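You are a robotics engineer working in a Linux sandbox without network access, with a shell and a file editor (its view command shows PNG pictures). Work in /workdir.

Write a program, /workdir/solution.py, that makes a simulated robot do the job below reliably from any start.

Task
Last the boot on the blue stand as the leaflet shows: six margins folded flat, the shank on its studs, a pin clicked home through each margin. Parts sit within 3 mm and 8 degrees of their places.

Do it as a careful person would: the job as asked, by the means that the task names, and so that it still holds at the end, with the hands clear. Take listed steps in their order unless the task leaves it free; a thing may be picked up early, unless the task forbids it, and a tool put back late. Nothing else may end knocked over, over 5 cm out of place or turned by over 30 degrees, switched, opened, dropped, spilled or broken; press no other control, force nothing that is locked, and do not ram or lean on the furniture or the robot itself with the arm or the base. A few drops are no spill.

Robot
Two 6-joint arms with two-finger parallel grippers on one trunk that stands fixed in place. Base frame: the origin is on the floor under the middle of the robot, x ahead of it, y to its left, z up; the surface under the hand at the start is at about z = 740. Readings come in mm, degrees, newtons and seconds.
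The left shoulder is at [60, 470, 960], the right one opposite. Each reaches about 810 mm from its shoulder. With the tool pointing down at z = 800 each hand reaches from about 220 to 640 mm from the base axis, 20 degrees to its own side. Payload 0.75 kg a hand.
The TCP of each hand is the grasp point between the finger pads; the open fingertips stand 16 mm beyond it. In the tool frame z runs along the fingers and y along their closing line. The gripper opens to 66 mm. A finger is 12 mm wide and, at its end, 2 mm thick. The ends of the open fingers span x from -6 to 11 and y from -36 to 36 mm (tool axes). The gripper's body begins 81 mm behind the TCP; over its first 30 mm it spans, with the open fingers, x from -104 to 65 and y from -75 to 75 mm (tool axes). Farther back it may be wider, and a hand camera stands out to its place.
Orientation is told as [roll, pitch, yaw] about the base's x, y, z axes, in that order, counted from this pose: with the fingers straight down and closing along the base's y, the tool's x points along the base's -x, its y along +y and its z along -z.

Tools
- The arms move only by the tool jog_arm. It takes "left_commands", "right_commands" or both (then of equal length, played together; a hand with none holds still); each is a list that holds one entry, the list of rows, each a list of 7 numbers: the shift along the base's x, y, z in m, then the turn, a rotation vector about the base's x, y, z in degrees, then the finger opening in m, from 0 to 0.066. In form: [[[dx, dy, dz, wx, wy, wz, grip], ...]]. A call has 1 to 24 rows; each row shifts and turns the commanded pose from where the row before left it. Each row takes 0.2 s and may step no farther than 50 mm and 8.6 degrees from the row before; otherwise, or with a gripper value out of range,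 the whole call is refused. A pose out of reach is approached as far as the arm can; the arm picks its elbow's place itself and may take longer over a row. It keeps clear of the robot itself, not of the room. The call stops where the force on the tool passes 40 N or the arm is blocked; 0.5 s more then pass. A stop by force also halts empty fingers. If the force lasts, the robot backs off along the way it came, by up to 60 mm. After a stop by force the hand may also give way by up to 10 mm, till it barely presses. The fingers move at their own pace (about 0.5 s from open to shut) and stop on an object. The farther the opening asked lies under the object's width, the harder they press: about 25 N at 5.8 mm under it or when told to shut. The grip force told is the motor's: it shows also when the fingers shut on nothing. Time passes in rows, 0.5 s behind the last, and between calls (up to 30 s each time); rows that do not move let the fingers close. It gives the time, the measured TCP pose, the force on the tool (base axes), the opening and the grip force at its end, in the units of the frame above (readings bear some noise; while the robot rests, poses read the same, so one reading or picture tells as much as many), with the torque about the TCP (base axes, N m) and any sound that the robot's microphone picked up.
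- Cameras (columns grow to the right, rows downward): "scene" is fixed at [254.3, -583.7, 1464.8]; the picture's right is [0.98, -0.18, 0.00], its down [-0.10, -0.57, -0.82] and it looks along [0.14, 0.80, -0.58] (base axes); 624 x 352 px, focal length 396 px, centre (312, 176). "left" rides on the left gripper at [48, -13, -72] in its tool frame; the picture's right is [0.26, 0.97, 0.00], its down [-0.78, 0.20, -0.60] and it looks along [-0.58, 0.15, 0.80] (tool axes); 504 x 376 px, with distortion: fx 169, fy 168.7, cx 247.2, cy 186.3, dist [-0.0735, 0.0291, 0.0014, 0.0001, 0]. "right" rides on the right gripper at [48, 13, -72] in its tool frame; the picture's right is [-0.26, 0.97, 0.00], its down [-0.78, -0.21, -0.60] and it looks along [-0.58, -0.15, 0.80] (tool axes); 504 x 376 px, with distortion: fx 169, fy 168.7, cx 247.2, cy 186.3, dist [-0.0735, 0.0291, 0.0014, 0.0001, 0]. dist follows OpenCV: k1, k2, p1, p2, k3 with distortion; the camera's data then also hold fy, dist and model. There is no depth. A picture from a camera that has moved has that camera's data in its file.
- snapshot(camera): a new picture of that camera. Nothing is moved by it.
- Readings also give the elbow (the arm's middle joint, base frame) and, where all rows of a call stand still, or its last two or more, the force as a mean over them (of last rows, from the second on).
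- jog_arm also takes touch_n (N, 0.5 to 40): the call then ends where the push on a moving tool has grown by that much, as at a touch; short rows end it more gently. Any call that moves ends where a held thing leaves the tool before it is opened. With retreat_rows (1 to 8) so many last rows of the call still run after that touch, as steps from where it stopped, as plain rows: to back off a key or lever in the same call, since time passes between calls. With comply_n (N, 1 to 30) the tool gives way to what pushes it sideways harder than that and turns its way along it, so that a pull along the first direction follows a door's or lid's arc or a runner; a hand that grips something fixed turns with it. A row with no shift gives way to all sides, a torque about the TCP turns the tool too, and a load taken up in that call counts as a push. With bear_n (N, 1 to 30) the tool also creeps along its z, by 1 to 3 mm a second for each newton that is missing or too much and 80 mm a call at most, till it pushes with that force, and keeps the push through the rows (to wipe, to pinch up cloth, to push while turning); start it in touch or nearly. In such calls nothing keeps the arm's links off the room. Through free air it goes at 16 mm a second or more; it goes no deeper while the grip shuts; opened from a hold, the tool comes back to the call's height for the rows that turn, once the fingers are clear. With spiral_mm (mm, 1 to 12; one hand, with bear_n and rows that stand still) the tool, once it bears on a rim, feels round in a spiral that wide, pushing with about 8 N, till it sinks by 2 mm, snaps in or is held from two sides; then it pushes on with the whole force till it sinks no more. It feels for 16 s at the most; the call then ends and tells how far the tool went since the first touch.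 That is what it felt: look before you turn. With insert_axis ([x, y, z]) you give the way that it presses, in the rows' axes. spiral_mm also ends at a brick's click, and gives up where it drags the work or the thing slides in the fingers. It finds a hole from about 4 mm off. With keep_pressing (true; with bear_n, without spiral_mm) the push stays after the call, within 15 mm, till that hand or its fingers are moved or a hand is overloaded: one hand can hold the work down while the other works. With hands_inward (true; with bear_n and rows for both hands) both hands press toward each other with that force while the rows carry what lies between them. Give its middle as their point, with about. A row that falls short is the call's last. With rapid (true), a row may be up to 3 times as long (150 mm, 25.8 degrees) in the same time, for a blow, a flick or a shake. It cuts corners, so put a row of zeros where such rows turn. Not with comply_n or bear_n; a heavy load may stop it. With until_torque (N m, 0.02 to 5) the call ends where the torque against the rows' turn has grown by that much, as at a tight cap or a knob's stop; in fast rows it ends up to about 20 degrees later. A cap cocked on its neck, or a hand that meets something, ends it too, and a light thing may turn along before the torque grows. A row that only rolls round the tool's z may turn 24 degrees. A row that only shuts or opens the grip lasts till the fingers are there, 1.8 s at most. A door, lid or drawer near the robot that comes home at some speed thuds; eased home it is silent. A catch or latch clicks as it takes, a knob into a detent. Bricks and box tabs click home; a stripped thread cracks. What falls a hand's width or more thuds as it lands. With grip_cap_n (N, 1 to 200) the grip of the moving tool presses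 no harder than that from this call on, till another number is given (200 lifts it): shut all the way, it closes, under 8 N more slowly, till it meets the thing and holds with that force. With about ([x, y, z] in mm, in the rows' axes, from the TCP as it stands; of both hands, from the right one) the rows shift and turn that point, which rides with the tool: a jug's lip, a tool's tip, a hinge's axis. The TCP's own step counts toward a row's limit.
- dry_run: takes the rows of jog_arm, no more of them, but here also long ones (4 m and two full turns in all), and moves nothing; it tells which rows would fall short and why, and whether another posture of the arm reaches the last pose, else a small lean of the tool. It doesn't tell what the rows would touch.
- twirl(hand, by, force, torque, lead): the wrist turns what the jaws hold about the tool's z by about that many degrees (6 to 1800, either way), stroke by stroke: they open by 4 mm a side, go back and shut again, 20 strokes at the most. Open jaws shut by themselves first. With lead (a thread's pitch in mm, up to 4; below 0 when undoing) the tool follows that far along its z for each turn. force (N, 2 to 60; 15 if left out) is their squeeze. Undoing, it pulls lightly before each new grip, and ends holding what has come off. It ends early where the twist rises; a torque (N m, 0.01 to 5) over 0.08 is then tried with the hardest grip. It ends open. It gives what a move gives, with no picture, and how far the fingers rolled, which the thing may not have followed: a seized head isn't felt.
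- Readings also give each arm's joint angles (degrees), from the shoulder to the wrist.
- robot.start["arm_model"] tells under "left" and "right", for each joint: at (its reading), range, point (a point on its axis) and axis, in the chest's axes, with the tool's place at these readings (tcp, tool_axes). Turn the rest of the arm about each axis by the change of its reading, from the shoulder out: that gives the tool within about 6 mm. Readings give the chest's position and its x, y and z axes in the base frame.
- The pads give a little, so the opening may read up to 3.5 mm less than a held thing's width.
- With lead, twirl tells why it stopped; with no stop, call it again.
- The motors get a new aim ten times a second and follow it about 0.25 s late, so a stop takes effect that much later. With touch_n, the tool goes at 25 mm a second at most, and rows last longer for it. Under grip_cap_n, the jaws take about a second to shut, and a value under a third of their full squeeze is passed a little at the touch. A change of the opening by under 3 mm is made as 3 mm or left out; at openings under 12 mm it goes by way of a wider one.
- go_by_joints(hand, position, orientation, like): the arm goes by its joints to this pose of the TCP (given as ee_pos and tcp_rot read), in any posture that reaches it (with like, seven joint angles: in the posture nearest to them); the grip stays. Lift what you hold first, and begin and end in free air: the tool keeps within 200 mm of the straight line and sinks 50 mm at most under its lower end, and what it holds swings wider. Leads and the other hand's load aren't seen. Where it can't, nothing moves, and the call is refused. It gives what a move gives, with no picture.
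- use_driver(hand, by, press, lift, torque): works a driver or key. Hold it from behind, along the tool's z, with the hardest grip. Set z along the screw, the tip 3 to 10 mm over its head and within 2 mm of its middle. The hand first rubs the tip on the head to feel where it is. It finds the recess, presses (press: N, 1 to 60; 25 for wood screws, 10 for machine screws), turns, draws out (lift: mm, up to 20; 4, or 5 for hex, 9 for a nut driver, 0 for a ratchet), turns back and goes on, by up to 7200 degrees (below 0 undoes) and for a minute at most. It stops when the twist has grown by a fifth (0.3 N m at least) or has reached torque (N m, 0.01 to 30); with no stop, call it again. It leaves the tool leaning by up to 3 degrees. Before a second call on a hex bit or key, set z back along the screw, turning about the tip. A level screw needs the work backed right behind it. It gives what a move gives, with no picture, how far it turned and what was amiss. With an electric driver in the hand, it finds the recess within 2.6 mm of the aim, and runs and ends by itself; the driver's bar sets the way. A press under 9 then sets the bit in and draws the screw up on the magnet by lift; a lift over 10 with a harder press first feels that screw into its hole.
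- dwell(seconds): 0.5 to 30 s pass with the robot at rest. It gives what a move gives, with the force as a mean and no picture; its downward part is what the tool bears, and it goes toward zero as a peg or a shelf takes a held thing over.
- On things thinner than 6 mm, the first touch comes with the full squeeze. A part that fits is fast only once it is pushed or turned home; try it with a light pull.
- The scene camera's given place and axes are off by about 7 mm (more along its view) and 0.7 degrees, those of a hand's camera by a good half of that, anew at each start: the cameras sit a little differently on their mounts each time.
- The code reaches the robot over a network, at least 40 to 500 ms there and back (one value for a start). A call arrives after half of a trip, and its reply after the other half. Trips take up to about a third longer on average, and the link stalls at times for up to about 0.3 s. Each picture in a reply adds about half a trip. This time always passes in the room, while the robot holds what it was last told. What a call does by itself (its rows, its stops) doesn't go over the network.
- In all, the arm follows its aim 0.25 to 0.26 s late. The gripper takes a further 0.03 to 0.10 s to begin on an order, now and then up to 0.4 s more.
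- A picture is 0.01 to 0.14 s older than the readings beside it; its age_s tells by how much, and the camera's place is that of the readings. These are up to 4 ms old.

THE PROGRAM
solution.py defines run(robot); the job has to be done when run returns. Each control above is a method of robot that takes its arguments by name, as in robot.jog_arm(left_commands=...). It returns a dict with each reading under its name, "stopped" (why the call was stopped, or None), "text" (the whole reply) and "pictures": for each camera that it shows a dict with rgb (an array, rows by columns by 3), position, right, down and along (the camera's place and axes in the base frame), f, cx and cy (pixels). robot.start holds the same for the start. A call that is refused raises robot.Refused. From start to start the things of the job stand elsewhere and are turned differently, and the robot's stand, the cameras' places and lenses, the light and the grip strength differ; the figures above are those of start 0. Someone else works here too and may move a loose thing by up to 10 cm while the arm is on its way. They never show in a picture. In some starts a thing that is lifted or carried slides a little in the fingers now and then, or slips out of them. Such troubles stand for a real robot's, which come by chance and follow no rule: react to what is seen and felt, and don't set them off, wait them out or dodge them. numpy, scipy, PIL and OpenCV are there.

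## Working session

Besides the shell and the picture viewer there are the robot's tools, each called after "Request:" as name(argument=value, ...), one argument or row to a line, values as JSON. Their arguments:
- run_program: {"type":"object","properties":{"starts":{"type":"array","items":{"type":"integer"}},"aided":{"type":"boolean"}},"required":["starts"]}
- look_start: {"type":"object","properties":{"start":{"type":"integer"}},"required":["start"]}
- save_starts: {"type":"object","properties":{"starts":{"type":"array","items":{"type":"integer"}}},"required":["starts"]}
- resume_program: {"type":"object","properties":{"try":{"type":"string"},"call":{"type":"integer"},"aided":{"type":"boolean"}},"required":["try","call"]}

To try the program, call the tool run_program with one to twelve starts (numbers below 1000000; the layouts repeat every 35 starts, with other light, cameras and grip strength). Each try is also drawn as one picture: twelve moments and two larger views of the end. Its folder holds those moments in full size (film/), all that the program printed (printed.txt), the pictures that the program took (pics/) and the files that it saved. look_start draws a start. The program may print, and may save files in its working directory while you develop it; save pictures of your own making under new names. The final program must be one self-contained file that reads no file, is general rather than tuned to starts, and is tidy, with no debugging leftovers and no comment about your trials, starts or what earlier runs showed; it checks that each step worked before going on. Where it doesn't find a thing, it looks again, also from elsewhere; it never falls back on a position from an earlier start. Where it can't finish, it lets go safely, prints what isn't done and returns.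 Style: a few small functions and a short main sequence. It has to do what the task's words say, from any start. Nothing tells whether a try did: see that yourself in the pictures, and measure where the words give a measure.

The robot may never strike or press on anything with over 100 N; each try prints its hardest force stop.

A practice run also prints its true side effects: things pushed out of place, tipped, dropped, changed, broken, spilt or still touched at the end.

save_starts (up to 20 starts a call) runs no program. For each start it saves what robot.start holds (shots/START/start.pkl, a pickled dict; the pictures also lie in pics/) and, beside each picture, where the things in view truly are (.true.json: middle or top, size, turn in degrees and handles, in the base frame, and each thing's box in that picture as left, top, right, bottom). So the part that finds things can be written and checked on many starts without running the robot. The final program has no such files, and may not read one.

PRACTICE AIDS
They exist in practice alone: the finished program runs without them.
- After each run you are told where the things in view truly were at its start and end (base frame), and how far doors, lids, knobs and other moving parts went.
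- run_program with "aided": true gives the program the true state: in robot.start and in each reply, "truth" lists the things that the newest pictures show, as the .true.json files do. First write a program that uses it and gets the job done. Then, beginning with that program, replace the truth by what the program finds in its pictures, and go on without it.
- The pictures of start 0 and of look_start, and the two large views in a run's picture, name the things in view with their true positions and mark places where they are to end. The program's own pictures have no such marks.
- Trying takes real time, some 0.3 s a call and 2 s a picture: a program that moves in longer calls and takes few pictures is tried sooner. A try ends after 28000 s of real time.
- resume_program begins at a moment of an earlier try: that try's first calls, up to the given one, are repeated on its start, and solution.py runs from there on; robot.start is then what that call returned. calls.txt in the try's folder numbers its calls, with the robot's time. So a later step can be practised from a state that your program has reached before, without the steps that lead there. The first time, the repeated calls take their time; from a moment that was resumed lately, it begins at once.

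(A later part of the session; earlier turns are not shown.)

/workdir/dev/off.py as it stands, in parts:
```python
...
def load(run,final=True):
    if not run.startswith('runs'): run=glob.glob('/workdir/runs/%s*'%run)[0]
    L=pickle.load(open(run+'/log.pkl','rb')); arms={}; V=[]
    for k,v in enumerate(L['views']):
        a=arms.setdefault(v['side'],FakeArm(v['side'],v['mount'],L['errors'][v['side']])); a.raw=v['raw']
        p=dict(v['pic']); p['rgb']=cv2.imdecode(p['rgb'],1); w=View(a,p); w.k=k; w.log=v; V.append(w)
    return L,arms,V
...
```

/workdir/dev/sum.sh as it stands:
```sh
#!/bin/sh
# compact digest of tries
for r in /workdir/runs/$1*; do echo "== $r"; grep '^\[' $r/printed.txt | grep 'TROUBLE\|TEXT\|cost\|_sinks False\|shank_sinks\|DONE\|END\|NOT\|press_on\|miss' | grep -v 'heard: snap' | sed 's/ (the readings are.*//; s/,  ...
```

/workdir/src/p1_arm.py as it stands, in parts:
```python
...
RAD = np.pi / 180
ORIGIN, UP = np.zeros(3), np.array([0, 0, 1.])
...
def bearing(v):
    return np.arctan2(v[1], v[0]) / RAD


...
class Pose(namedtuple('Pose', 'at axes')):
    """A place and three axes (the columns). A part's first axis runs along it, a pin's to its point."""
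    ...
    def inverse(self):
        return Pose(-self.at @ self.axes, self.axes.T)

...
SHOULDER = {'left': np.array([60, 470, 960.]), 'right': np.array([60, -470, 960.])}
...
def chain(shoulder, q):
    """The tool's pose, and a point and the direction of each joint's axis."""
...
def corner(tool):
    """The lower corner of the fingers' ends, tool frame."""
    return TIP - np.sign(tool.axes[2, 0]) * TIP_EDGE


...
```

```bash
cd /workdir && cut -c1-230 runs/038_start648/printed.txt | grep -v 'touch left' | head -120
```

```text
[57 122s] calibrate [ -2.49   0.5   -0.46   6.22  -3.59   1.   -10.5    0.63   5.2   -0.17  -0.43  -0.25  -2.45  -0.84   0.36] [-0.19  0.07 -0.34 -0.87  0.43 -0.97  0.48 -0.57  0.15 -0.03 -0.38 -0.33  0.74  3.43 -1.44] boot [470.6
[57 122s]   best_shank 10 1.02 [496.1 -71.1 762. ] y-93 e0
[57 122s]   best_shank 10 0.63 [575.6 -83.3 742. ] y-3 e0
[57 122s]   best_shank 10 0.61 [488.2 162.  921. ] y-57 e0
[57 122s] survey v26 shank [496.1 -71.1 762. ] y-93 e0 block [498.8 -70.8 762. ] y-91 e0 pins [[570.0, -185.0, 746.0], [338.0, -57.0, 747.0], [500.0, -174.0, 747.0], [571.0, 84.0, 746.0], [348.0, 63.0, 747.0], [310.0, 42.0, 746.0]
[93 187s] fold_side v27 [74.1, -0.0, 76.6, 74.5, -0.0, -0.0]
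[133 248s] fold_side v28 [-0.0, -0.0, 7.4, 0.2, -0.0, -0.0]
[133 248s] cheapest cost 13.4 (the right camera gets no view)
[136 258s] cheapest cost 17.2 (the right camera gets no view)
[139 267s] locate_pin v30 [570.5  83.5 748.1] y-78 e0 shaft [0.01, 0.02, 0.37, 0.26] TRUE [567.0, 80.0, 746.0] y-76.0 t90
[146 289s]   best_shank 2 2.36 [497.1 -71.1 762. ] y-91 e0
[146 289s]   best_shank 2 2.72 [497.1 -70.6 761. ] y-90 e0
[146 289s] locate_shank v32 [497.1 -70.6 761. ] y-90 e0 TRUE [493.0, -70.0, 762.0] y-90.0 t0
[149 298s]   best_shank 1 2.62 [497.6 -70.1 761. ] y-90 e0
[149 298s] spot_shank v33 by [-0.5  0.5  0. ]
[161 313s] TEXT ['stopped in row 4 (right hand): the held thing left the tool; the commanded pose is now the measured one']
[162 314s]   TROUBLE in take the shank has slipped
gather, attempt 1: the shank has slipped
[170 329s]   touch right [743.5, 743.5]
[173 333s] lay_down right h-81 t-37 [322.2 149.9 742. ] y-80 e0
[203 391s]   best_shank 13 1.01 [498.  -73.2 762. ] y-93 e0
[203 391s]   best_shank 13 0.57 [573.1 -85.3 742. ] y-9 e0
[203 391s]   best_shank 13 0.65 [469.7 234.6 921. ] y-93 e0
[203 391s] survey v46 shank [498.  -73.2 762. ] y-93 e0 block [497.7 -70.6 762. ] y-91 e0 pins [[570.0, -186.0, 745.0], [500.0, -174.0, 747.0], [572.0, 85.0, 746.0], [338.0, -57.0, 747.0], [310.0, 42.0, 746.0], [348.0, 63.0, 746.0
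[203 391s] cheapest cost 13.4 (the right camera gets no view)
[205 398s] cheapest cost 17.1 (the right camera gets no view)
[208 408s] locate_pin v48 [570.4  83.  748.1] y-78 e0 shaft [0.01, 0.01, 0.32, 0.26] TRUE [567.0, 80.0, 746.0] y-76.0 t90
[215 430s]   best_shank 2 2.27 [499.  -72.2 760. ] y-91 e0
[215 430s]   best_shank 2 2.80 [498.5 -72.7 762. ] y-91 e0
[215 430s] locate_shank v50 [498.5 -72.7 762. ] y-91 e0 TRUE [494.0, -72.0, 762.0] y-90.0 t0
[218 439s]   best_shank 1 2.68 [499.  -72.7 762. ] y-91 e0
[218 439s] spot_shank v51 by [0.  0.5 0. ]
[233 455s] take right h-91 t-42 w12.0 held [34.6  0.  40.3] a-138 TRUE [494.0, -72.0, 762.0] y-90.0 t0
[234 459s] TEXT ['stopped in row 8 (right hand): the held thing left the tool; the commanded pose is now the measured one']
[246 480s]   touch right [742.7, 734.3, 729.4]
[251 492s]   TROUBLE in rake the shank has slipped
gather, attempt 2: the shank has slipped
[260 514s]   touch right [743.5, 743.4]
[263 518s] lay_down right h-80 t-37 [321.1 149.1 742. ] y-80 e0
[281 554s] cheapest cost 17.9 (the left camera gets no view)
[293 577s]   best_shank 13 0.64 [503.1 263.3 762. ] y-117 e0
[293 577s]   best_shank 13 0.62 [504.9 262.4 742. ] y-117 e0
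[293 577s]   best_shank 13 0.71 [455.9 235.5 921. ] y-99 e0
[293 577s] survey v64 shank [455.9 235.5 921. ] y-99 e0 block [497.7 -70.6 762. ] y-91 e0 pins [[500.0, -174.0, 747.0], [569.0, -185.0, 746.0], [338.0, -57.0, 747.0], [310.0, 42.0, 747.0], [348.0, 63.0, 748.0], [571.0, 84.0, 748.0
[293 577s] cheapest cost 13.4 (the right camera gets no view)
[295 584s] cheapest cost 17.3 (the right camera gets no view)
[298 594s] locate_pin v66 [570.9  83.4 747.8] y-80 e0 shaft [0.01, 0.01, 0.52, 0.26] TRUE [567.0, 80.0, 746.0] y-76.0 t90
[305 614s]   best_shank 2 0.72 [456.7 234.3 921. ] y-101 e0
[305 614s]   best_shank 2 0.81 [457.7 234.1 921. ] y-101 e0
[305 614s]   TROUBLE in locate_shank the shank is not plain to see
gather, attempt 3: the shank is not plain to see
[339 680s]   best_shank 13 0.61 [283.8 234.4 762. ] y-3 e0
[339 680s]   best_shank 13 0.63 [576.4 -72.2 742. ] y-177 e0
[339 680s]   best_shank 13 0.70 [469.7 234.6 921. ] y-93 e0
[339 680s] survey v81 shank [469.7 234.6 921. ] y-93 e0 block [497.7 -70.6 762. ] y-91 e0 pins [[570.0, -185.0, 746.0], [348.0, 62.0, 747.0], [500.0, -174.0, 747.0], [338.0, -57.0, 748.0], [310.0, 42.0, 747.0], [572.0, 85.0, 747.0
[339 680s] cheapest cost 13.4 (the right camera gets no view)
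[341 687s] cheapest cost 17.3 (the right camera gets no view)
[344 697s] locate_pin v83 [570.6  83.1 747.8] y-80 e0 shaft [0.45, 0.26, 0.02, 0.03] TRUE [567.0, 80.0, 746.0] y-76.0 t90
[351 717s]   best_shank 2 0.72 [472.7 233.4 923. ] y-93 e0
[351 717s]   best_shank 2 0.70 [473.7 233.4 922. ] y-93 e0
[351 717s]   TROUBLE in locate_shank the shank is not plain to see
gather, attempt 4: the shank is not plain to see
[384 782s]   best_shank 13 0.66 [281.4 251.5 762. ] y-171 e0
[384 782s]   best_shank 13 0.59 [577.7 -60.1 742. ] y-177 e0
[384 782s]   best_shank 13 0.64 [469.7 234.6 921. ] y-93 e0
[384 782s] survey v98 shank [281.4 251.5 762. ] y-171 e0 block [497.7 -70.6 762. ] y-91 e0 pins [[570.0, -185.0, 745.0], [500.0, -174.0, 747.0], [349.0, 63.0, 747.0], [573.0, 85.0, 746.0], [339.0, -57.0, 747.0], [311.0, 42.0, 747.
[384 782s] cheapest cost 13.4 (the right camera gets no view)
[386 789s] cheapest cost 17.4 (the right camera gets no view)
[389 798s] locate_pin v100 [570.6  83.2 748. ] y-80 e0 shaft [0.02, 0.02, 0.41, 0.28] TRUE [567.0, 80.0, 746.0] y-76.0 t90
[395 814s]   best_shank 2 0.37 [296.6 238.7 760. ] y-175 e0
[395 814s]   best_shank 2 0.53 [296.2 237.2 759. ] y-176 e0
[395 814s]   TROUBLE in locate_shank the shank is not plain to see
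gather, attempt 5: the shank is not plain to see
[416 855s] cheapest cost 18.6 (the left camera gets no view)
[428 878s]   best_shank 13 0.59 [546.3 304.4 762. ] y-111 e0
[428 878s]   best_shank 13 0.57 [576.9 -57.3 742. ] y-3 e0
[428 878s]   best_shank 13 0.72 [469.7 234.6 921. ] y-93 e0
[428 878s] survey v115 shank [469.7 234.6 921. ] y-93 e0 block [497.7 -69.9 762. ] y-90 e0 pins [[500.0, -174.0, 747.0], [570.0, -185.0, 746.0], [310.0, 42.0, 747.0], [572.0, 85.0, 747.0], [339.0, -57.0, 747.0], [347.0, 63.0, 747.
[428 878s] cheapest cost 13.4 (the right camera gets no view)
[430 885s] cheapest cost 17.3 (the right camera gets no view)
[433 894s] locate_pin v117 [571.   83.3 747.8] y-79 e0 shaft [0.01, 0.02, 0.45, 0.21] TRUE [567.0, 80.0, 746.0] y-76.0 t90
[440 915s]   best_shank 2 0.68 [473.8 235.3 917. ] y-93 e0
[440 915s]   best_shank 2 0.63 [471.8 235.5 917. ] y-95 e0
[440 915s]   TROUBLE in locate_shank the shank is not plain to see
gather, attempt 6: the shank is not plain to see
[473 978s]   best_shank 13 0.65 [ 668.2 -151.5  762. ] y-105 e0
[473 978s]   best_shank 13 0.66 [576.5 -65.3 742. ] y-3 e0
[473 978s]   best_shank 13 0.62 [465.6 230.8 921. ] y-117 e0
[473 978s] survey v132 shank [576.5 -65.3 742. ] y-3 e0 block [497.7 -70.6 762. ] y-91 e0 pins [[500.0, -174.0, 747.0], [569.0, -185.0, 746.0], [571.0, 85.0, 747.0], [348.0, 63.0, 746.0], [338.0, -57.0, 747.0], [310.0, 43.0, 747.0
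[473 978s] cheapest cost 13.4 (the right camera gets no view)
[475 985s] cheapest cost 17.2 (the right camera gets no view)
[478 994s] locate_pin v134 [570.8  83.3 747.9] y-78 e0 shaft [0.02, 0.02, 0.63, 0.34] TRUE [567.0, 80.0, 746.0] y-76.0 t90
[484 1013s]   best_shank 2 0.95 [574.8 -59.2 746. ] y-3 e0
[484 1013s]   best_shank 2 0.99 [574.9 -58.2 746. ] y-3 e0
[484 1013s]   TROUBLE in locate_shank the shank is not plain to see
gather, attempt 7: the shank is not plain to see
[517 1077s]   best_shank 13 0.55 [552.8 323.3 762. ] y-165 e0
[517 1077s]   best_shank 13 0.66 [575.4 -83.6 742. ] y-9 e0
[517 1077s]   best_shank 13 0.61 [468.3 227.2 921. ] y-117 e0
[517 1077s] survey v149 shank [575.4 -83.6 742. ] y-9 e0 block [497.7 -70.6 762. ] y-91 e0 pins [[500.0, -174.0, 746.0], [570.0, -185.0, 746.0], [349.0, 63.0, 747.0], [338.0, -57.0, 748.0], [572.0, 85.0, 747.0], [310.0, 42.0, 747.
[517 1077s] cheapest cost 13.4 (the right camera gets no view)
[519 1084s] cheapest cost 17.3 (the right camera gets no view)
[522 1094s] locate_pin v151 [571.1  83.4 747.7] y-79 e0 shaft [0.0, 0.01, 0.72, 0.35] TRUE [567.0, 80.0, 746.0] y-76.0 t90
[529 1116s]   best_shank 2 0.78 [574.9 -73.6 744. ] y3 e0
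[529 1116s]   best_shank 2 0.86 [575.3 -73.1 742. ] y3 e0
[529 1116s]   TROUBLE in locate_shank the shank is not plain to see
gather, attempt 8: the shank is not plain to see
[550 1159s] cheapest cost 17.7 (the left camera gets no view)
[562 1180s]   best_shank 13 0.59 [508.5 191.  762. ] y-57 e0
[562 1180s]   best_shank 13 0.59 [520.8 236.4 742. ] y-117 e0
[562 1180s]   best_shank 13 0.68 [469.7 234.6 921. ] y-93 e0
[562 1180s] survey v166 shank [469.7 234.6 921. ] y-93 e0 block [497.7 -70.6 762. ] y-91 e0 pins [[500.0, -174.0, 747.0], [569.0, -185.0, 746.0], [571.0, 85.0, 747.0], [310.0, 42.0, 747.0], [338.0, -57.0, 749.0], [347.0, 63.0, 748
[562 1180s] cheapest cost 13.4 (the right camera gets no view)
[564 1188s] cheapest cost 17.2 (the right camera gets no view)
[567 1197s] locate_pin v168 [570.7  83.1 748. ] y-79 e0 shaft [0.02, 0.03, 0.42, 0.26] TRUE [567.0, 80.0, 746.0] y-76.0 t90
[574 1218s]   best_shank 2 0.74 [473.7 234.3 921. ] y-93 e0
[574 1218s]   best_shank 2 0.70 [473.7 234.3 919. ] y-93 e0
[574 1218s]   TROUBLE in locate_shank the shank is not plain to see
gather, attempt 9: the shank is not plain to see
[606 1282s]   best_shank 13 0.57 [282.1 259.7 762. ] y-171 e0
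```

```bash
cd /workdir && dev/sum.sh 038 | grep -v 'shank_sinks True\|press_on\|END\|camera gets no view' | head -120
```

```text
== /workdir/runs/038_start474
[186 404s]   TROUBLE in locate_pin a pin is not plain to see
[248 543s] cheapest cost 36.3 (the rake does not reach the pin)
[341 753s] cheapest cost 14.6 (the rake does not reach the pin)
[529 1162s] cheapest cost 17.1 (no hand gets a grip on the shank)
[580 1264s] shank_sinks False 6.3 at [ 0.3 -0.9]
[586 1272s] shank_sinks False 6.3 at [0.5 1.9]
[596 1283s] shank_sinks False 6.1 at [-1.2 -1.4]
[606 1295s] shank_sinks False 6.2 at [-0.7  2.3]
[613 1303s] shank_sinks False 6.2 at [ 0.5 -3.6]
[877 1828s] cheapest cost 34.1 (no hand gets a grip on the pin)
[890 1855s] take NOT HELD left h-38 t35
[898 1879s] cheapest cost 37.2 (no hand gets a grip on the pin)
[910 1899s] take NOT HELD right h72 t45
[916 1917s] cheapest cost 39.4 (no hand gets a grip on the pin)
[929 1936s] take NOT HELD right h38 t35
[935 1952s] cheapest cost 42.6 (no hand gets a grip on the pin)
[946 1972s] take NOT HELD right h-109 t-35
[951 1983s] cheapest cost 47.2 (no hand gets a grip on the pin)
[962 1999s] take NOT HELD right h14 t35
[968 2015s]   TROUBLE in set_pin the left hand gets no good grip on the pin
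[1009 2112s] fit_pin miss 0.79 [479.   17.1 752. ] y84 e0
[1009 2112s] cheapest cost 22.3 (no hand gets a grip on the pin)
[1079 2249s] cheapest cost 49.2 (no hand gets a grip on the pin)
[1090 2265s] take NOT HELD right h65 t45
[1096 2282s] cheapest cost 49.4 (no hand gets a grip on the pin)
[1112 2304s] take NOT HELD right h10 t35
[1120 2326s] cheapest cost 42.4 (no hand gets a grip on the pin)
[1272 2622s] DONE
== /workdir/runs/038_start509
[197 368s] cheapest cost 32.5 (the rake does not reach the pin)
[293 562s] cheapest cost 12.3 (the rake does not reach the pin)
[417 821s] cheapest cost 15.2 (no hand gets a grip on the shank)
[760 1415s] fit_pin miss 0.78 [480.5  12.1 752. ] y82 e0
[760 1415s] cheapest cost 22.8 (no hand gets a grip on the pin)
[899 1678s] DONE
== /workdir/runs/038_start613
[256 509s] take NOT HELD right h71 t45
[302 594s] cheapest cost 200.9 (there is no free spot on the table)
[328 646s] cheapest cost 200.9 (there is no free spot on the table)
[354 697s] cheapest cost 200.9 (there is no free spot on the table)
[380 749s] cheapest cost 200.9 (there is no free spot on the table)
[404 792s] cheapest cost 200.9 (there is no free spot on the table)
[415 809s]   TROUBLE in set_shank the left hand gets no good grip on the shank
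[464 902s] cheapest cost 200.9 (there is no free spot on the table)
[486 935s] cheapest cost 200.9 (there is no free spot on the table)
[508 975s] cheapest cost 200.9 (there is no free spot on the table)
[536 1029s] cheapest cost 18.8 (there is no free spot on the table)
[563 1082s] take NOT HELD left h20 t20
[567 1091s]   TROUBLE in locate_shank the shank is not plain to see
[1034 1984s] DONE
== /workdir/runs/038_start632
[244 516s] TEXT ['stopped in row 9 (right hand): the force on the tool passed its limit at 40 N
[245 518s] TEXT ['stopped in row 4 (right hand): the force on the tool passed its limit at 40 N
[246 520s] TEXT ['stopped in row 6 (right hand): the force on the tool passed its limit at 40 N
[247 522s] TEXT ['stopped in row 4 (right hand): the force on the tool passed its limit at 40 N
[247 522s]   TROUBLE in take the right arm is held up on its way
[804 1633s] cheapest cost 21.8 (no hand gets a grip on the pin)
[898 1844s] DONE
== /workdir/runs/038_start639
[478 966s] cheapest cost 24.4 (no hand gets a grip on the pin)
[552 1106s] DONE
== /workdir/runs/038_start647
[315 612s] cheapest cost 13.3 (no hand gets a grip on the shank)
[329 630s] cheapest cost 12.8 (there is no free spot on the table)
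[364 690s] shank_sinks False 6.1 at [ 1.1 -1.2]
[620 1134s] cheapest cost 70.3 (the right hand does not reach the block)
[654 1212s] TEXT ['stopped in row 1 (left hand): the held thing left the tool; the commanded pose is now the measured one']
[658 1218s] take NOT HELD left h-19 t35
[680 1262s] cheapest cost 91.7 (the right hand does not reach the block)
[721 1341s] cheapest cost 18.1 (no hand gets a grip on the pin)
[856 1600s] DONE
== /workdir/runs/038_start648
[161 313s] TEXT ['stopped in row 4 (right hand): the held thing left the tool; the commanded pose is now the measured one']
[162 314s]   TROUBLE in take the shank has slipped
[234 459s] TEXT ['stopped in row 8 (right hand): the held thing left the tool; the commanded pose is now the measured one']
[251 492s]   TROUBLE in rake the shank has slipped
[305 614s]   TROUBLE in locate_shank the shank is not plain to see
[351 717s]   TROUBLE in locate_shank the shank is not plain to see
[395 814s]   TROUBLE in locate_shank the shank is not plain to see
[440 915s]   TROUBLE in locate_shank the shank is not plain to see
[484 1013s]   TROUBLE in locate_shank the shank is not plain to see
[529 1116s]   TROUBLE in locate_shank the shank is not plain to see
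[574 1218s]   TROUBLE in locate_shank the shank is not plain to see
[616 1312s]   TROUBLE in locate_shank the shank is not plain to see
[655 1396s]   TROUBLE in cheapest the right hand does not reach the block
[701 1500s]   TROUBLE in locate_shank the shank is not plain to see
[740 1586s]   TROUBLE in locate_shank the shank is not plain to see
[781 1680s]   TROUBLE in locate_shank the shank is not plain to see
[821 1768s]   TROUBLE in locate_shank the shank is not plain to see
[860 1853s]   TROUBLE in locate_shank the shank is not plain to see
[899 1938s]   TROUBLE in locate_shank the shank is not plain to see
[938 2024s]   TROUBLE in locate_shank the shank is not plain to see
[977 2113s]   TROUBLE in locate_shank the shank is not plain to see
[1016 2199s]   TROUBLE in locate_shank the shank is not plain to see
[1021 2211s] NOT DONE
== /workdir/runs/038_start653
[134 254s] cheapest cost 17.7 (no hand gets a grip on the shank)
[190 348s] shank_sinks False 6.0 at [ 0.4 -0.7]
[511 940s] cheapest cost 30.6 (no hand gets a grip on the pin)
[588 1082s] DONE
== /workdir/runs/038_start657
[314 633s] cheapest cost 12.4 (no hand gets a grip on the pin)
[489 1011s] cheapest cost 18.1 (no hand gets a grip on the pin)
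[563 1158s] DONE
== /workdir/runs/038_start659
[447 760s] TEXT ['stopped in row 1 (left hand): the force on the tool passed its limit at 47 N
[482 820s] cheapest cost 12.3 (the right hand does not reach the block)
[553 959s] DONE
== /workdir/runs/038_start682
[306 623s] cheapest cost 13.5 (no hand gets a grip on the shank)
[327 650s] cheapest cost 13.4 (there is no free spot on the table)
[339 678s]   TROUBLE in locate_shank the shank is not plain to see
[634 1233s]   TROUBLE in cheapest the right hand does not reach the block
[674 1318s] cheapest cost 18.2 (no hand gets a grip on the pin)
[760 1474s] cheapest cost 27.4 (the right hand does not reach the block)
[905 1764s] DONE
== /workdir/runs/038_start717
[323 628s] cheapest cost 13.3 (no hand gets a grip on the shank)
[338 647s] cheapest cost 13.4 (there is no free spot on the table)
```

```bash
cd /workdir && grep -n '' runs/038_start632/printed.txt | sed -n '5,50p' | cut -c1-200 | grep -v 'best_shank\|touch'; echo; grep -c 'left the tool' runs/03[2-8]*/printed.txt | grep -v ':0'; grep -h 'fold_side' runs/03[2-8]*/printed.txt | grep -o '\[[-0-9., ]*\]$' | tr -d '[]' | tr ',' '\n' | awk '{v=$1+0; if (v>0.05 && v<60) print v}' | sort -n | tr '\n' ' '
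```

```text
5:[57 128s] survey v26 shank [480.3 -88.  762. ] y-87 e0 block [481. -88. 762.] y-87 e0 pins [[408.0, 46.0, 749.0], [530.0, -196.0, 746.0], [544.0, -48.0, 748.0], [447.0, -204.0, 746.0], [557.0, 86.0,
9:[93 198s] fold_side v27 [74.1, -0.0, 76.6, 74.5, -0.0, -0.0]
13:[130 260s] fold_side v28 [0.1, -0.0, -0.0, 0.0, -0.0, -0.0]
14:[130 260s] cheapest cost 13.2 (the right camera gets no view)
15:[133 270s] cheapest cost 16.9 (the right camera gets no view)
16:[135 274s] locate_pin v30 [559.   88.  746.8] y-147 e0 shaft [0.0, 0.0, 0.48, 0.08] TRUE [547.0, 81.0, 746.0] y-146.0 t90
19:[140 289s] locate_shank v32 [480.9 -88.5 763. ] y-86 e0 TRUE [475.0, -90.0, 762.0] y-87.0 t0
21:[143 299s] spot_shank v33 by [1. 1. 0.]
22:[154 313s] take right h-86 t-42 w11.9 held [34.4  0.  39.4] a-139 TRUE [475.0, -90.0, 762.0] y-87.0 t0
26:[191 394s] rake [559.  88. 747.]
30:[233 479s] survey v46 shank [480.2 -86.  762. ] y-87 e0 block [481. -88. 762.] y-87 e0 pins [[408.0, 46.0, 750.0], [447.0, -204.0, 746.0], [527.0, -262.0, 746.0], [543.0, -46.0, 748.0], [297.0, 3.0
31:[235 486s] cheapest cost 15.3 (the right camera gets no view)
32:[237 491s] cheapest cost 16.9 (the right camera gets no view)
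33:[240 503s] cheapest cost 17.0 (the right camera gets no view)
34:[243 512s] locate_pin v50 [569.7  54.9 746.4] y-126 e0 shaft [0.0, 0.0, 0.0, 0.0, 0.0, 0.0, 0.0, 0.0, 0.0, 0.0, 0.0, 0.0, 0.0, 0.01, 0.0, 0.0, 0.0, 0.41] TRUE [558.0, 46.0, 746.0] y-36.0 t90
35:[244 516s] TEXT ['stopped in row 9 (right hand): the force on the tool passed its limit at 40 N (the readings are from after the stop); the commanded pose is now the measured one']
36:[245 518s] TEXT ['stopped in row 4 (right hand): the force on the tool passed its limit at 40 N (the readings are from after the stop); the commanded pose is now the measured one']
37:[246 520s] TEXT ['stopped in row 6 (right hand): the force on the tool passed its limit at 40 N (the readings are from after the stop); the commanded pose is now the measured one']
38:[247 522s] TEXT ['stopped in row 4 (right hand): the force on the tool passed its limit at 40 N (the readings are from after the stop); the commanded pose is now the measured one']
39:[247 522s]   TROUBLE in take the right arm is held up on its way
40:gather, attempt 1: the right arm is held up on its way
44:[280 588s] survey v63 shank [480.2 -86.  762. ] y-87 e0 block [481. -88. 762.] y-87 e0 pins [[408.0, 47.0, 750.0], [526.0, -260.0, 748.0], [447.0, -203.0, 746.0], [543.0, -48.0, 749.0], [566.0, 52.
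45:[282 596s] cheapest cost 15.3 (the right camera gets no view)
46:[284 600s] cheapest cost 16.9 (the right camera gets no view)
47:[287 612s] cheapest cost 17.0 (the right camera gets no view)
48:[290 621s] locate_pin v67 [569.6  54.9 746.4] y-127 e0 shaft [0.0, 0.0, 0.0, 0.0, 0.0, 0.0, 0.0, 0.0, 0.0, 0.0, 0.0, 0.0, 0.0, 0.02, 0.0, 0.0, 0.0, 0.57] TRUE [558.0, 46.0, 746.0] y-36.0 t90

runs/033_start122/printed.txt:1
runs/034_start157/printed.txt:1
runs/035_start262/printed.txt:1
runs/036_start402/printed.txt:2
runs/037_start344/printed.txt:1
runs/037_start379/printed.txt:1
runs/037_start577/printed.txt:2
runs/038_start647/printed.txt:1
runs/038_start648/printed.txt:2
0.1 0.1 0.1 0.1 0.1 0.1 0.1 0.1 0.1 0.1 0.1 0.1 0.1 0.1 0.1 0.1 0.1 0.2 0.2 0.2 0.2 0.2 0.2 0.2 0.2 0.2 0.2 0.2 0.3 0.4 0.4 0.4 0.4 0.4 0.5 0.5 0.5 0.5 0.9 0.9 1.3 1.4 1.5 1.8 1.8 1.9 2.5 2.8 3.9 4.6 4.6 7.4 10.2 
```

```bash
cd /workdir && grep -n '' runs/038_start613/printed.txt | sed -n '5,140p' | cut -c1-250 | grep 'survey\|take\|lay_down\|locate_shank\|attempt' | head -50
```

```text
5:[57 122s] survey v26 shank [496.1 -71.3 762. ] y-93 e0 block [498.8 -71.4 762. ] y-90 e0 pins [[570.0, -186.0, 746.0], [339.0, -57.0, 748.0], [500.0, -175.0, 747.0], [311.0, 42.0, 746.0], [572.0, 84.0, 747.0], [349.0, 62.0, 746.0]]
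20:[143 292s] locate_shank v33 [497.7 -70.8 762. ] y-91 e0 TRUE [493.0, -70.0, 762.0] y-90.0 t0
23:[160 316s] take right h-91 t-42 w12.0 held [34.1 -0.  39.1] a-138 TRUE [493.0, -70.0, 762.0] y-90.0 t0
31:[238 472s] survey v47 shank [496.2 -69.3 762. ] y-93 e0 block [498.3 -71.7 762. ] y-91 e0 pins [[570.0, -186.0, 746.0], [533.0, 36.0, 747.0], [500.0, -175.0, 747.0], [339.0, -57.0, 748.0], [311.0, 42.0, 747.0], [349.0, 62.0, 747.0]]
35:[256 509s] take NOT HELD right h71 t45
39:[277 547s] take right h70 t45 w10.6 held [ 4.1  0.  10.9] a-46 TRUE [528.0, 33.0, 746.0] y-173.0 t90
41:[283 560s] lay_down right h100 t47 [321.8 150.7 746. ] y-80 e0
44:[289 576s] locate_shank v55 [497.7 -69.8 762. ] y-91 e0 TRUE [493.0, -68.0, 762.0] y-90.0 t0
47:[302 594s] take right h89 t25 w11.8 held [-0.2 -0.  12.5] a-25 TRUE [493.0, -68.0, 762.0] y-90.0 t0
50:[310 614s] lay_down right h-80 t26 [ 350.4 -165.9  742. ] y100 e0
53:[314 621s] locate_shank v58 [ 352.3 -165.1  741. ] y100 e0 TRUE [349.0, -165.0, 742.0] y101.0 t0
57:[328 646s] take right h100 t20 w11.6 held [ 3.9  0.  15.4] a159 TRUE [349.0, -165.0, 742.0] y101.0 t0
60:[336 666s] lay_down right h-80 t22 [ 352.1 -165.5  742. ] y-80 e0
63:[340 673s] locate_shank v61 [ 352.9 -164.4  741. ] y-79 e0 TRUE [349.0, -164.0, 742.0] y-78.0 t0
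67:[354 697s] take right h101 t20 w11.8 held [ 4.7  0.  14.9] a-20 TRUE [349.0, -164.0, 742.0] y-78.0 t0
70:[362 717s] lay_down right h-80 t21 [ 351.3 -166.3  742. ] y100 e0
73:[366 724s] locate_shank v64 [ 351.3 -166.3  741. ] y100 e0 TRUE [348.0, -166.0, 742.0] y101.0 t0
77:[380 749s] take right h100 t20 w11.8 held [ 4.4 -0.  15.6] a160 TRUE [348.0, -166.0, 742.0] y101.0 t0
80:[388 768s] lay_down right h-80 t20 [ 352.7 -163.5  742. ] y-80 e0
83:[392 775s] locate_shank v67 [ 352.6 -163.   741. ] y-80 e0 TRUE [349.0, -163.0, 742.0] y-80.0 t0
87:[404 792s] take right h-80 t20 w11.8 held [ 4.5  0.  15.3] a160 TRUE [349.0, -163.0, 742.0] y-80.0 t0
90:[411 802s] lay_down right h-80 t20 [ 353.8 -164.4  742. ] y-80 e0
93:[415 809s] locate_shank v70 [ 353.7 -163.9  741. ] y-80 e0 TRUE [350.0, -164.0, 742.0] y-79.0 t0
95:set_shank, attempt 1: the left hand gets no good grip on the shank
99:[448 872s] survey v83 shank [ 353.1 -162.6  742. ] y-81 e0 block [497.6 -70.9 762. ] y-91 e0 pins [[570.0, -186.0, 746.0], [500.0, -175.0, 747.0], [320.0, 159.0, 747.0], [310.0, 42.0, 746.0], [338.0, -57.0, 747.0], [347.0, 62.0, 746.0]]
102:[452 886s] locate_shank v85 [ 353.7 -163.5  741. ] y-80 e0 TRUE [350.0, -164.0, 742.0] y-79.0 t0
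106:[464 902s] take right h-80 t20 w11.8 held [ 2.8  0.  16. ] a160 TRUE [350.0, -164.0, 742.0] y-79.0 t0
109:[471 913s] lay_down right h-80 t20 [ 349.7 -168.6  742. ] y-80 e0
112:[475 920s] locate_shank v88 [ 350.  -167.5  741. ] y-80 e0 TRUE [346.0, -167.0, 742.0] y-79.0 t0
116:[486 935s] take right h-80 t20 w11.6 held [ 2.8 -0.  15.9] a160 TRUE [346.0, -167.0, 742.0] y-79.0 t0
119:[493 946s] lay_down right h-80 t20 [ 352.7 -165.1  742. ] y-80 e0
122:[497 953s] locate_shank v91 [ 352.6 -164.6  741. ] y-80 e0 TRUE [349.0, -164.0, 742.0] y-80.0 t0
126:[508 975s] take right h100 t20 w11.8 held [ 4.7  0.  15.1] a-20 TRUE [349.0, -164.0, 742.0] y-80.0 t0
129:[516 994s] lay_down right h-80 t20 [ 352.1 -166.   742. ] y100 e0
132:[520 1002s] locate_shank v94 [ 352.  -165.5  741. ] y99 e0 TRUE [349.0, -165.0, 742.0] y100.0 t0
136:[536 1029s] take right h99 t20 w11.8 held [ 4.4  0.  15.3] a159 TRUE [349.0, -165.0, 742.0] y100.0 t0
139:[544 1045s] lay_down right h20 t21 [320.2 115.4 742. ] y20 e0
```

```bash
cd /workdir && grep -B1 -A3 'left the tool' runs/03[2-7]*/printed.txt | grep -v 'best_shank\|touch' | cut -c6-190; grep 'fold_side' runs/03[2-8]*/printed.txt | awk -F'[][]' '{n=split($4,a,","); for(i=1;i<=n;i++) if (a[i]+0>1.7 && a[i]+0<60) {print; break}}' | cut -c6-120; cat dev/r18.py dev/sh.py
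```

```text
033_start122/printed.txt-[449 772s] hold_block right h81 t56 at [471.9 -31.1 763.9] F [6.5, 5.7, 23.9]
033_start122/printed.txt:[459 798s] TEXT ['stopped in row 3 (left hand): the held thing left the tool; the commanded pose is now the measured one']
033_start122/printed.txt-[462 805s] pull_out [495.6   5.6 805.7] y-33 e-88 -24:-11.3 10:0.2 11:1.6 11:2.7 12:4.7 12:34.4
033_start122/printed.txt-[464 808s] take NOT HELD left h-14 t45
033_start122/printed.txt-[473 837s] locate_pin v72 [498.    7.7 776.2] y179 e-86 shaft [0.0, 0.15, 0.0, 0.03] TRUE [500.0, 7.0, 772.0] y170.0 t6

034_start157/printed.txt-[603 1068s] spot_pin v94 by [-0.   0.5  0. ] at [474.9 164.7 951.7] TRUE [478.0, 155.0, 952.0] y87.0 t23
034_start157/printed.txt:[604 1069s] TEXT ['stopped in row 1 (left hand): the held thing left the tool; the commanded pose is now the measured one']
034_start157/printed.txt-[615 1079s]   TROUBLE in set_pin the pin is held up over its place
034_start157/printed.txt-set_pin, attempt 2: the pin is held up over its place
034_start157/printed.txt-[620 1090s] TEXT ['heard: thud']

035_start262/printed.txt-[542 1156s] cheapest cost 16.1 (there is no free spot on the table)
035_start262/printed.txt:[543 1158s] TEXT ['stopped in row 1 (right hand): the held thing left the tool; the commanded pose is now the measured one']
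035_start262/printed.txt-[553 1176s] lay_down right h-100 t27 [ 364.8 -149.3  746. ] y-35 e0
035_start262/printed.txt-[571 1214s] cheapest cost 13.3 (the left camera gets no view)

036_start402/printed.txt-[296 573s] hold_block left h-20 t55 lever 0.51 at [429.5  26.4 763.7] F [-2.8, 4.6, 31.2]
036_start402/printed.txt:[302 584s] TEXT ['stopped in row 4 (right hand): the held thing left the tool; the commanded pose is now the measured one']
036_start402/printed.txt-[305 587s] pull_out [466.7  21.4 795.5] y38 e-87 open 0 -27:-9.9 10:0.3 11:20.0
036_start402/printed.txt-[307 590s] take NOT HELD right h78 t55
036_start402/printed.txt-[315 617s]   TROUBLE in locate_pin a pin is not plain to see

036_start402/printed.txt-[373 731s] hold_block right h100 t56 lever 0.73 at [459.  -24.5 764. ] F [-7.9, -5.9, 34.3]
036_start402/printed.txt:[381 747s] TEXT ['stopped in row 3 (left hand): the held thing left the tool; the commanded pose is now the measured one']
036_start402/printed.txt-[382 749s] pull_out [463.4  -5.5 789.8] y-13 e-86 open 0 -27:-10.3 10:4.3 11:11.3
036_start402/printed.txt-[383 750s]   TROUBLE in take the pin has slipped
036_start402/printed.txt-clear_block, attempt 2: the pin has slipped

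037_start344/printed.txt-[480 937s] hold_block right h101 t65 lever 0.77 at [369.   46.  765.8] F [-2.5, -0.3, 29.8]
037_start344/printed.txt:[495 972s] TEXT ['stopped in row 13 (left hand): the held thing left the tool; the commanded pose is now the measured one']
037_start344/printed.txt-[498 976s] pull_out [343.8  46.1 794.2] y-13 e-88 open 0 -27:-8.5 10:0.2 11:3.4 11:5.9 12:7.5 12:11.9
037_start344/printed.txt-[500 979s] take NOT HELD left h-12 t35
037_start344/printed.txt-[508 1005s] locate_pin v74 [347.6  45.  774.2] y-171 e-77 shaft [0.0, 0.13, 0.0, 0.03] TRUE [347.0, 45.0, 769.0] y42.0 t13

037_start379/printed.txt-[477 884s] hold_block right h100 t65 lever 0.82 at [360.4  46.  766.5] F [-6.5, -4.1, 32.1]
037_start379/printed.txt:[503 943s] TEXT ['stopped in row 3 (left hand): the held thing left the tool; the commanded pose is now the measured one']
037_start379/printed.txt-[504 944s] pull_out [343.8  49.1 788.2] y3 e-89 open 0 -27:-7.7 10:0.3 11:1.0 11:1.7 12:3.0 12:4.2 13:5.3 14:6.5 14:13.3
037_start379/printed.txt-[505 946s]   TROUBLE in take the pin has slipped
037_start379/printed.txt-set_pin, attempt 1: the pin has slipped

037_start577/printed.txt-[675 1203s] hold_block right h100 t65 lever 0.46 at [449.  -30.7 764.8] F [-2.6, -0.3, 28.7]
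037_start577/printed.txt:[687 1228s] TEXT ['stopped in row 8 (left hand): the held thing left the tool; the commanded pose is now the measured one']
037_start577/printed.txt-[690 1232s] pull_out [462.5   8.7 797.1] y-13 e-85 open 0 -27:-9.1 10:0.4 11:1.5 11:3.8 12:7.4
037_start577/printed.txt-[692 1234s] take NOT HELD left h-15 t35
037_start577/printed.txt-[700 1261s] locate_pin v106 [467.7   9.2 773.2] y180 e-87 shaft [0.0, 0.05, 0.0, 0.09] TRUE [469.0, 7.0, 768.0] y169.0 t3

037_start577/printed.txt-[714 1284s] hold_block right h101 t55 lever 0.58 at [457.6 -24.6 764.3] F [5.7, 3.5, 28.7]
037_start577/printed.txt:[719 1294s] TEXT ['stopped in row 3 (left hand): the held thing left the tool; the commanded pose is now the measured one']
037_start577/printed.txt-[723 1302s] pull_out [476.1   4.  809.2] y-117 e-88 open 0 -27:-13.1 10:2.8 11:35.4
037_start577/printed.txt-[725 1305s] take NOT HELD left h-15 t55
037_start577/printed.txt-[736 1342s] locate_pin v110 [467.5   7.6 776.9] y1 e-89 shaft [0.0, 0.0, 0.0, 0.07, 0.0, 0.0, 0.0, 0.0, 0.07, 0.0] TRUE [469.0, 6.0, 772.0] y169.0 t0
034_start114/printed.txt:[128 230s] fold_side v28 [1.9, -0.0, 0.2, -0.0, -0.0, -0.0]
034_start157/printed.txt:[128 218s] fold_side v28 [2.8, -0.0, -0.0, -0.0, -0.0, -0.0]
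037_start344/printed.txt:[126 243s] fold_side v28 [1.8, 0.2, 0.1, 0.1, -0.0, -0.0]
037_start404/printed.txt:[125 249s] fold_side v28 [-0.0, -0.0, -0.0, 10.2, -0.0, -0.0]
038_start613/printed.txt:[127 241s] fold_side v28 [0.4, 0.0, -0.0, 3.9, -0.0, -0.0]
038_start639/printed.txt:[92 197s] fold_side v27 [74.1, 0.5, 76.6, 74.5, -0.0, 4.6]
038_start639/printed.txt:[129 260s] fold_side v28 [-0.0, 0.5, -0.0, 1.8, -0.0, 4.6]
038_start647/printed.txt:[129 232s] fold_side v28 [2.5, -0.0, -0.0, 0.2, -0.0, -0.0]
038_start648/printed.txt:[133 248s] fold_side v28 [-0.0, -0.0, 7.4, 0.2, -0.0, -0.0]
from off import *
L,arms,V=load(sys.argv[1]); a,b=int(sys.argv[2]),int(sys.argv[3]); pt=np.array(eval(sys.argv[4]),float)
for m in L['moves']:
    if a<=m['call']<=b:
        t=chain(SHOULDER[m['side']]+m['error'][12:],m['raw']+m['error'][:6])[0]
        print(m['call'],m['side'][0],t(pt).round(1),'w%.1f'%m['width'],m['force'])
from off import *
L,arms,V=load(sys.argv[1])
sheet([tag(V[int(k)]) for k in sys.argv[2:]],3 if len(sys.argv)>6 else 2,scale=1 if len(sys.argv)>6 else 1.4)
```

```bash
cd /workdir/dev && python r18.py 038_start632 242 249 TIP; python sh.py 038_start648 51 52 61 62 63 64 65 66 67
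```

```text
242 r [546.1  18.5 802.7] w66.0 [-17.2 -15.7   3.8]
244 r [546.4  30.4 851.6] w25.8 [-17.8 -13.6   0.5]
245 r [548.2  33.2 850.5] w25.8 [-17.9 -15.1  -3.1]
246 r [551.2  40.8 857.6] w25.8 [-13.2 -11.   -1.9]
247 r [555.1  45.5 866.8] w25.8 [ 9.1  7.1 -0.9]
248 l [ 285.4  470.6 1038.1] w66.0 [-9.1  0.2 -7. ]
249 l [ 286.6  471.  1067.7] w66.0 [-8.7 -2.  -9.4]
```

View /workdir/v/a.png

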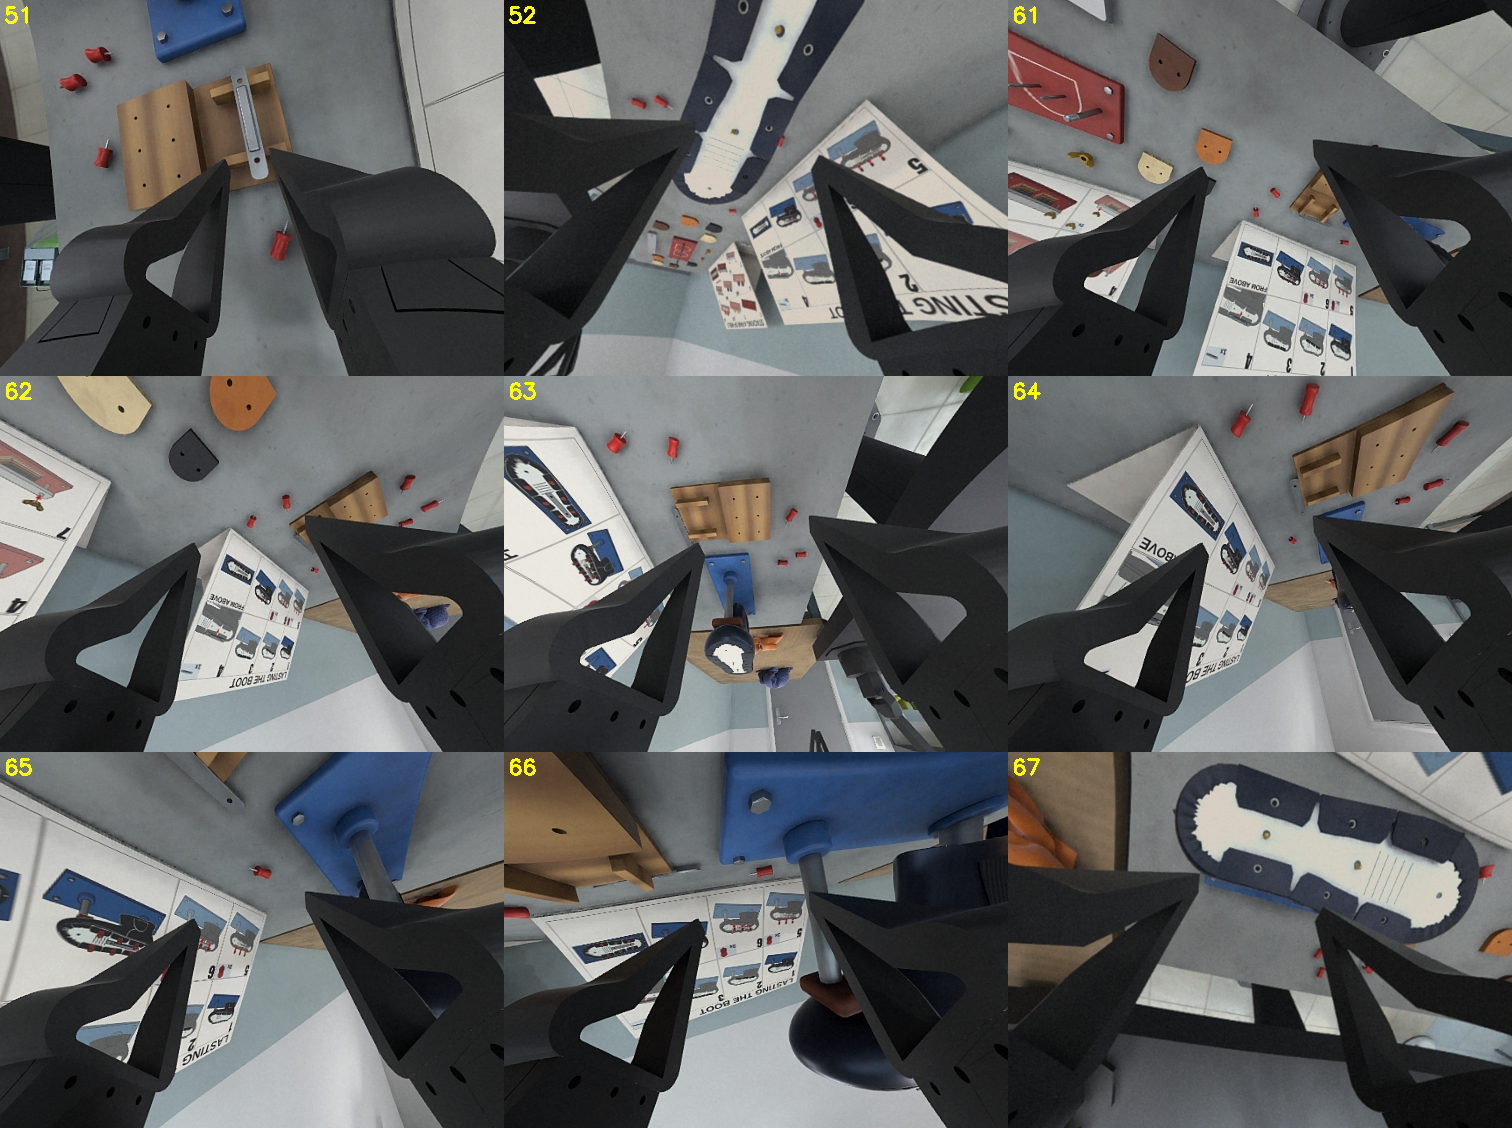

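```bash
cd /workdir/dev && cat > r26.py <<'E'
from off import *
for run in sys.argv[1:]:
    L,arms,V=load(run); boot=Pose(*L['boot'])
    vs=[v for v in V if v.log['by'].endswith('fold_side')]
    print(run,'boot',boot.at.round(1),round(bearing(boot.axes[:,0]),1),[(t['name'][:9],t['now']) for t in vs[-1].log['truth'] if t.get('now',0)>0.3])
    a=V[vs[0].k-1].log['call']; b=vs[-1].log['call']; out=[]
    for m in L['moves']:
        if a<m['call']<=b and m['side']=='left' and m['opening']==0:
            t=chain(SHOULDER['left']+m['error'][12:],m['raw']+m['error'][:6])[0]
            p=boot.inverse()(t(corner(t)))
            if p[2]<14: out.append('%d:(%.0f %.0f %.1f F%.0f)'%(m['call'],*p,m['force'][2]))
            elif out: print('  ',' '.join(out),'-> (%.0f %.0f %.0f)'%tuple(p),'h%.0f t%.0f'%(bearing(np.cross(t.axes[:, 1], UP)), np.arcsin(np.clip(-t.axes[2, 0], -1, 1)) / RAD)); out=[]
E
python r26.py 037_start404 038_start648 038_start639 038_start613
```

```text
037_start404 boot [509.7 225.5 916. ] 0.5 [('far heel ', 10.2)]
   62:(-60 -53 10.2 F7) 63:(-42 -55 9.6 F0) 64:(-31 -55 6.5 F-2) 65:(-30 -55 2.7 F17) 66:(-30 -55 2.7 F19) 67:(-30 -55 2.5 F27) 68:(-30 -55 3.2 F-5) -> (-30 -56 37) h-0 t15
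   72:(-56 2 12.9 F7) 73:(-36 -1 10.5 F-4) 74:(-24 -1 6.8 F-4) 75:(-24 -1 1.8 F11) 76:(-24 -1 1.5 F18) 77:(-24 -1 1.3 F25) 78:(-24 -1 1.8 F1) -> (-24 -1 36) h0 t15
   81:(-51 54 13.2 F7) 82:(-32 54 8.5 F-5) 83:(-28 53 3.4 F-0) 84:(-25 53 2.9 F15) 85:(-25 53 2.8 F20) 86:(-25 53 2.6 F27) 87:(-25 53 3.2 F-4) -> (-27 53 37) h0 t14
   94:(49 -52 11.0 F7) 95:(32 -50 9.8 F1) 96:(30 -51 8.5 F2) 97:(28 -51 2.7 F13) 98:(28 -51 2.6 F18) 99:(28 -51 2.5 F26) 100:(28 -52 3.1 F2) -> (29 -51 37) h-15 t25
   104:(47 2 13.4 F7) 105:(27 3 11.0 F1) 106:(26 3 9.8 F2) 107:(25 2 2.7 F4) 108:(25 2 2.6 F18) 109:(26 2 2.4 F25) 110:(25 2 2.9 F-2) -> (26 0 39) h-15 t15
   116:(42 52 12.9 F7) 117:(23 54 8.3 F-1) 118:(21 54 7.3 F0) 119:(19 54 1.7 F5) 120:(20 54 1.5 F18) 121:(20 54 1.2 F25) 122:(19 54 1.8 F-1) -> (19 54 36) h0 t15
038_start648 boot [470.6 174.4 916. ] -0.2 [('far ball ', 7.4)]
   62:(-60 -51 10.6 F6) 63:(-43 -52 8.4 F-6) 64:(-38 -53 4.1 F-2) 65:(-38 -53 2.5 F16) 66:(-38 -53 2.5 F19) 67:(-38 -53 2.5 F21) 68:(-38 -53 2.4 F6) -> (-38 -54 36) h-0 t13
   73:(-56 -1 12.5 F7) 74:(-38 0 8.3 F-4) 75:(-32 -1 3.8 F-2) 76:(-32 -1 2.5 F17) 77:(-32 -1 2.4 F18) 78:(-31 -1 2.6 F28) 79:(-32 -1 2.4 F-2) -> (-31 -0 36) h1 t14
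   84:(-50 54 12.1 F8) 85:(-33 54 9.5 F-5) 86:(-28 53 3.0 F-3) 87:(-28 54 2.6 F12) 88:(-28 54 2.3 F15) 89:(-28 54 2.3 F22) 90:(-27 54 2.1 F4) -> (-27 53 37) h1 t13
   100:(49 -50 9.4 F8) 101:(31 -49 8.9 F1) 102:(28 -52 6.9 F7) 103:(27 -52 0.9 F9) 104:(27 -53 0.2 F12) 105:(27 -53 0.3 F16) 106:(27 -52 0.3 F20) 107:(27 -52 0.2 F-6) -> (25 -52 33) h-30 t25
   115:(28 2 10.4 F2) 116:(26 2 8.6 F3) 117:(24 1 2.1 F9) 118:(24 1 1.9 F16) 119:(25 1 1.9 F27) 120:(24 1 1.9 F1) -> (25 -0 37) h-15 t15
   124:(40 54 13.6 F7) 125:(24 54 7.8 F-1) 126:(22 54 6.4 F-1) 127:(20 54 0.8 F7) 128:(20 54 0.7 F17) 129:(20 54 0.8 F25) 130:(20 54 0.7 F-6) -> (21 52 35) h-0 t15
038_start639 boot [407.5 275.6 916. ] 0.2 [('near wais', 0.5), ('far heel ', 1.8), ('near heel', 4.6)]
   62:(-61 -53 10.4 F6) 63:(-41 -54 8.9 F-4) 64:(-29 -55 7.2 F-2) 65:(-29 -55 2.4 F14) 66:(-29 -55 2.3 F21) 67:(-29 -55 2.1 F23) 68:(-29 -55 2.6 F4) -> (-30 -55 36) h1 t15
   73:(-56 -0 12.7 F7) 74:(-38 -1 8.9 F-0) 75:(-26 -1 6.0 F-1) 76:(-25 -1 1.2 F13) 77:(-25 -1 1.0 F20) 78:(-25 -1 0.8 F27) 79:(-25 -1 1.2 F4) -> (-25 -1 35) h0 t15
   82:(-49 54 11.1 F8) 83:(-31 51 10.0 F-4) 84:(-21 51 7.4 F-2) 85:(-22 52 3.2 F7) 86:(-21 52 1.1 F15) 87:(-21 52 0.8 F23) 88:(-21 52 0.7 F26) 89:(-21 52 1.1 F3) -> (-22 51 36) h-0 t14
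   95:(49 -53 10.3 F7) 96:(33 -50 11.8 F2) 97:(30 -51 9.4 F3) 98:(29 -51 3.8 F9) 99:(29 -51 2.6 F15) 100:(29 -51 2.6 F16) 101:(29 -51 2.5 F22) 102:(29 -51 2.9 F-3) -> (28 -49 39) h1 t16
   106:(46 0 9.3 F8) 107:(28 1 11.3 F1) 108:(27 1 9.9 F2) 109:(26 1 6.6 F10) 110:(25 1 1.7 F12) 111:(25 1 1.6 F18) 112:(25 1 1.4 F24) 113:(25 1 1.9 F5) -> (25 1 39) h1 t15
   119:(43 54 11.3 F8) 120:(24 54 11.7 F1) 121:(21 54 9.0 F4) 122:(20 54 3.6 F8) 123:(20 54 1.2 F16) 124:(20 54 1.0 F20) 125:(20 54 0.9 F27) 126:(19 54 1.3 F5) -> (19 55 35) h1 t15
038_start613 boot [471.  174.2 916. ] -0.4 [('far waist', 0.4), ('far heel ', 3.9)]
   62:(-60 -51 12.2 F7) 63:(-43 -54 8.3 F-6) 64:(-38 -55 4.7 F-2) 65:(-38 -54 3.4 F15) 66:(-38 -54 3.0 F19) 67:(-38 -54 3.1 F21) 68:(-38 -54 2.8 F6) -> (-38 -54 36) h-0 t14
   72:(-55 1 13.0 F6) 73:(-37 -1 9.6 F-3) 74:(-25 -1 7.0 F-2) 75:(-25 -1 1.8 F14) 76:(-25 -1 1.8 F17) 77:(-25 -1 1.9 F24) 78:(-25 -0 1.5 F-4) -> (-25 -1 35) h1 t14
   82:(-52 53 12.0 F6) 83:(-33 53 8.8 F-4) 84:(-28 52 3.7 F-2) 85:(-28 53 3.4 F15) 86:(-28 53 3.1 F23) 87:(-28 53 2.9 F-4) -> (-28 53 37) h1 t13
   97:(51 -51 12.0 F5) 98:(32 -50 9.2 F0) 99:(30 -52 8.7 F2) 100:(28 -52 1.4 F10) 101:(28 -52 1.4 F17) 102:(28 -52 1.3 F26) 103:(28 -52 1.2 F1) -> (28 -53 34) h-30 t25
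   109:(27 2 8.4 F0) 110:(25 1 6.7 F2) 111:(23 1 1.8 F9) 112:(23 1 1.0 F17) 113:(23 1 1.0 F19) 114:(23 1 1.0 F27) 115:(23 1 0.9 F-2) -> (23 2 34) h-15 t15
   119:(22 54 8.5 F-1) 120:(21 54 7.3 F-1) 121:(19 54 1.2 F7) 122:(19 54 1.1 F15) 123:(20 54 1.2 F25) 124:(19 54 1.0 F-4) -> (18 54 35) h0 t15
```

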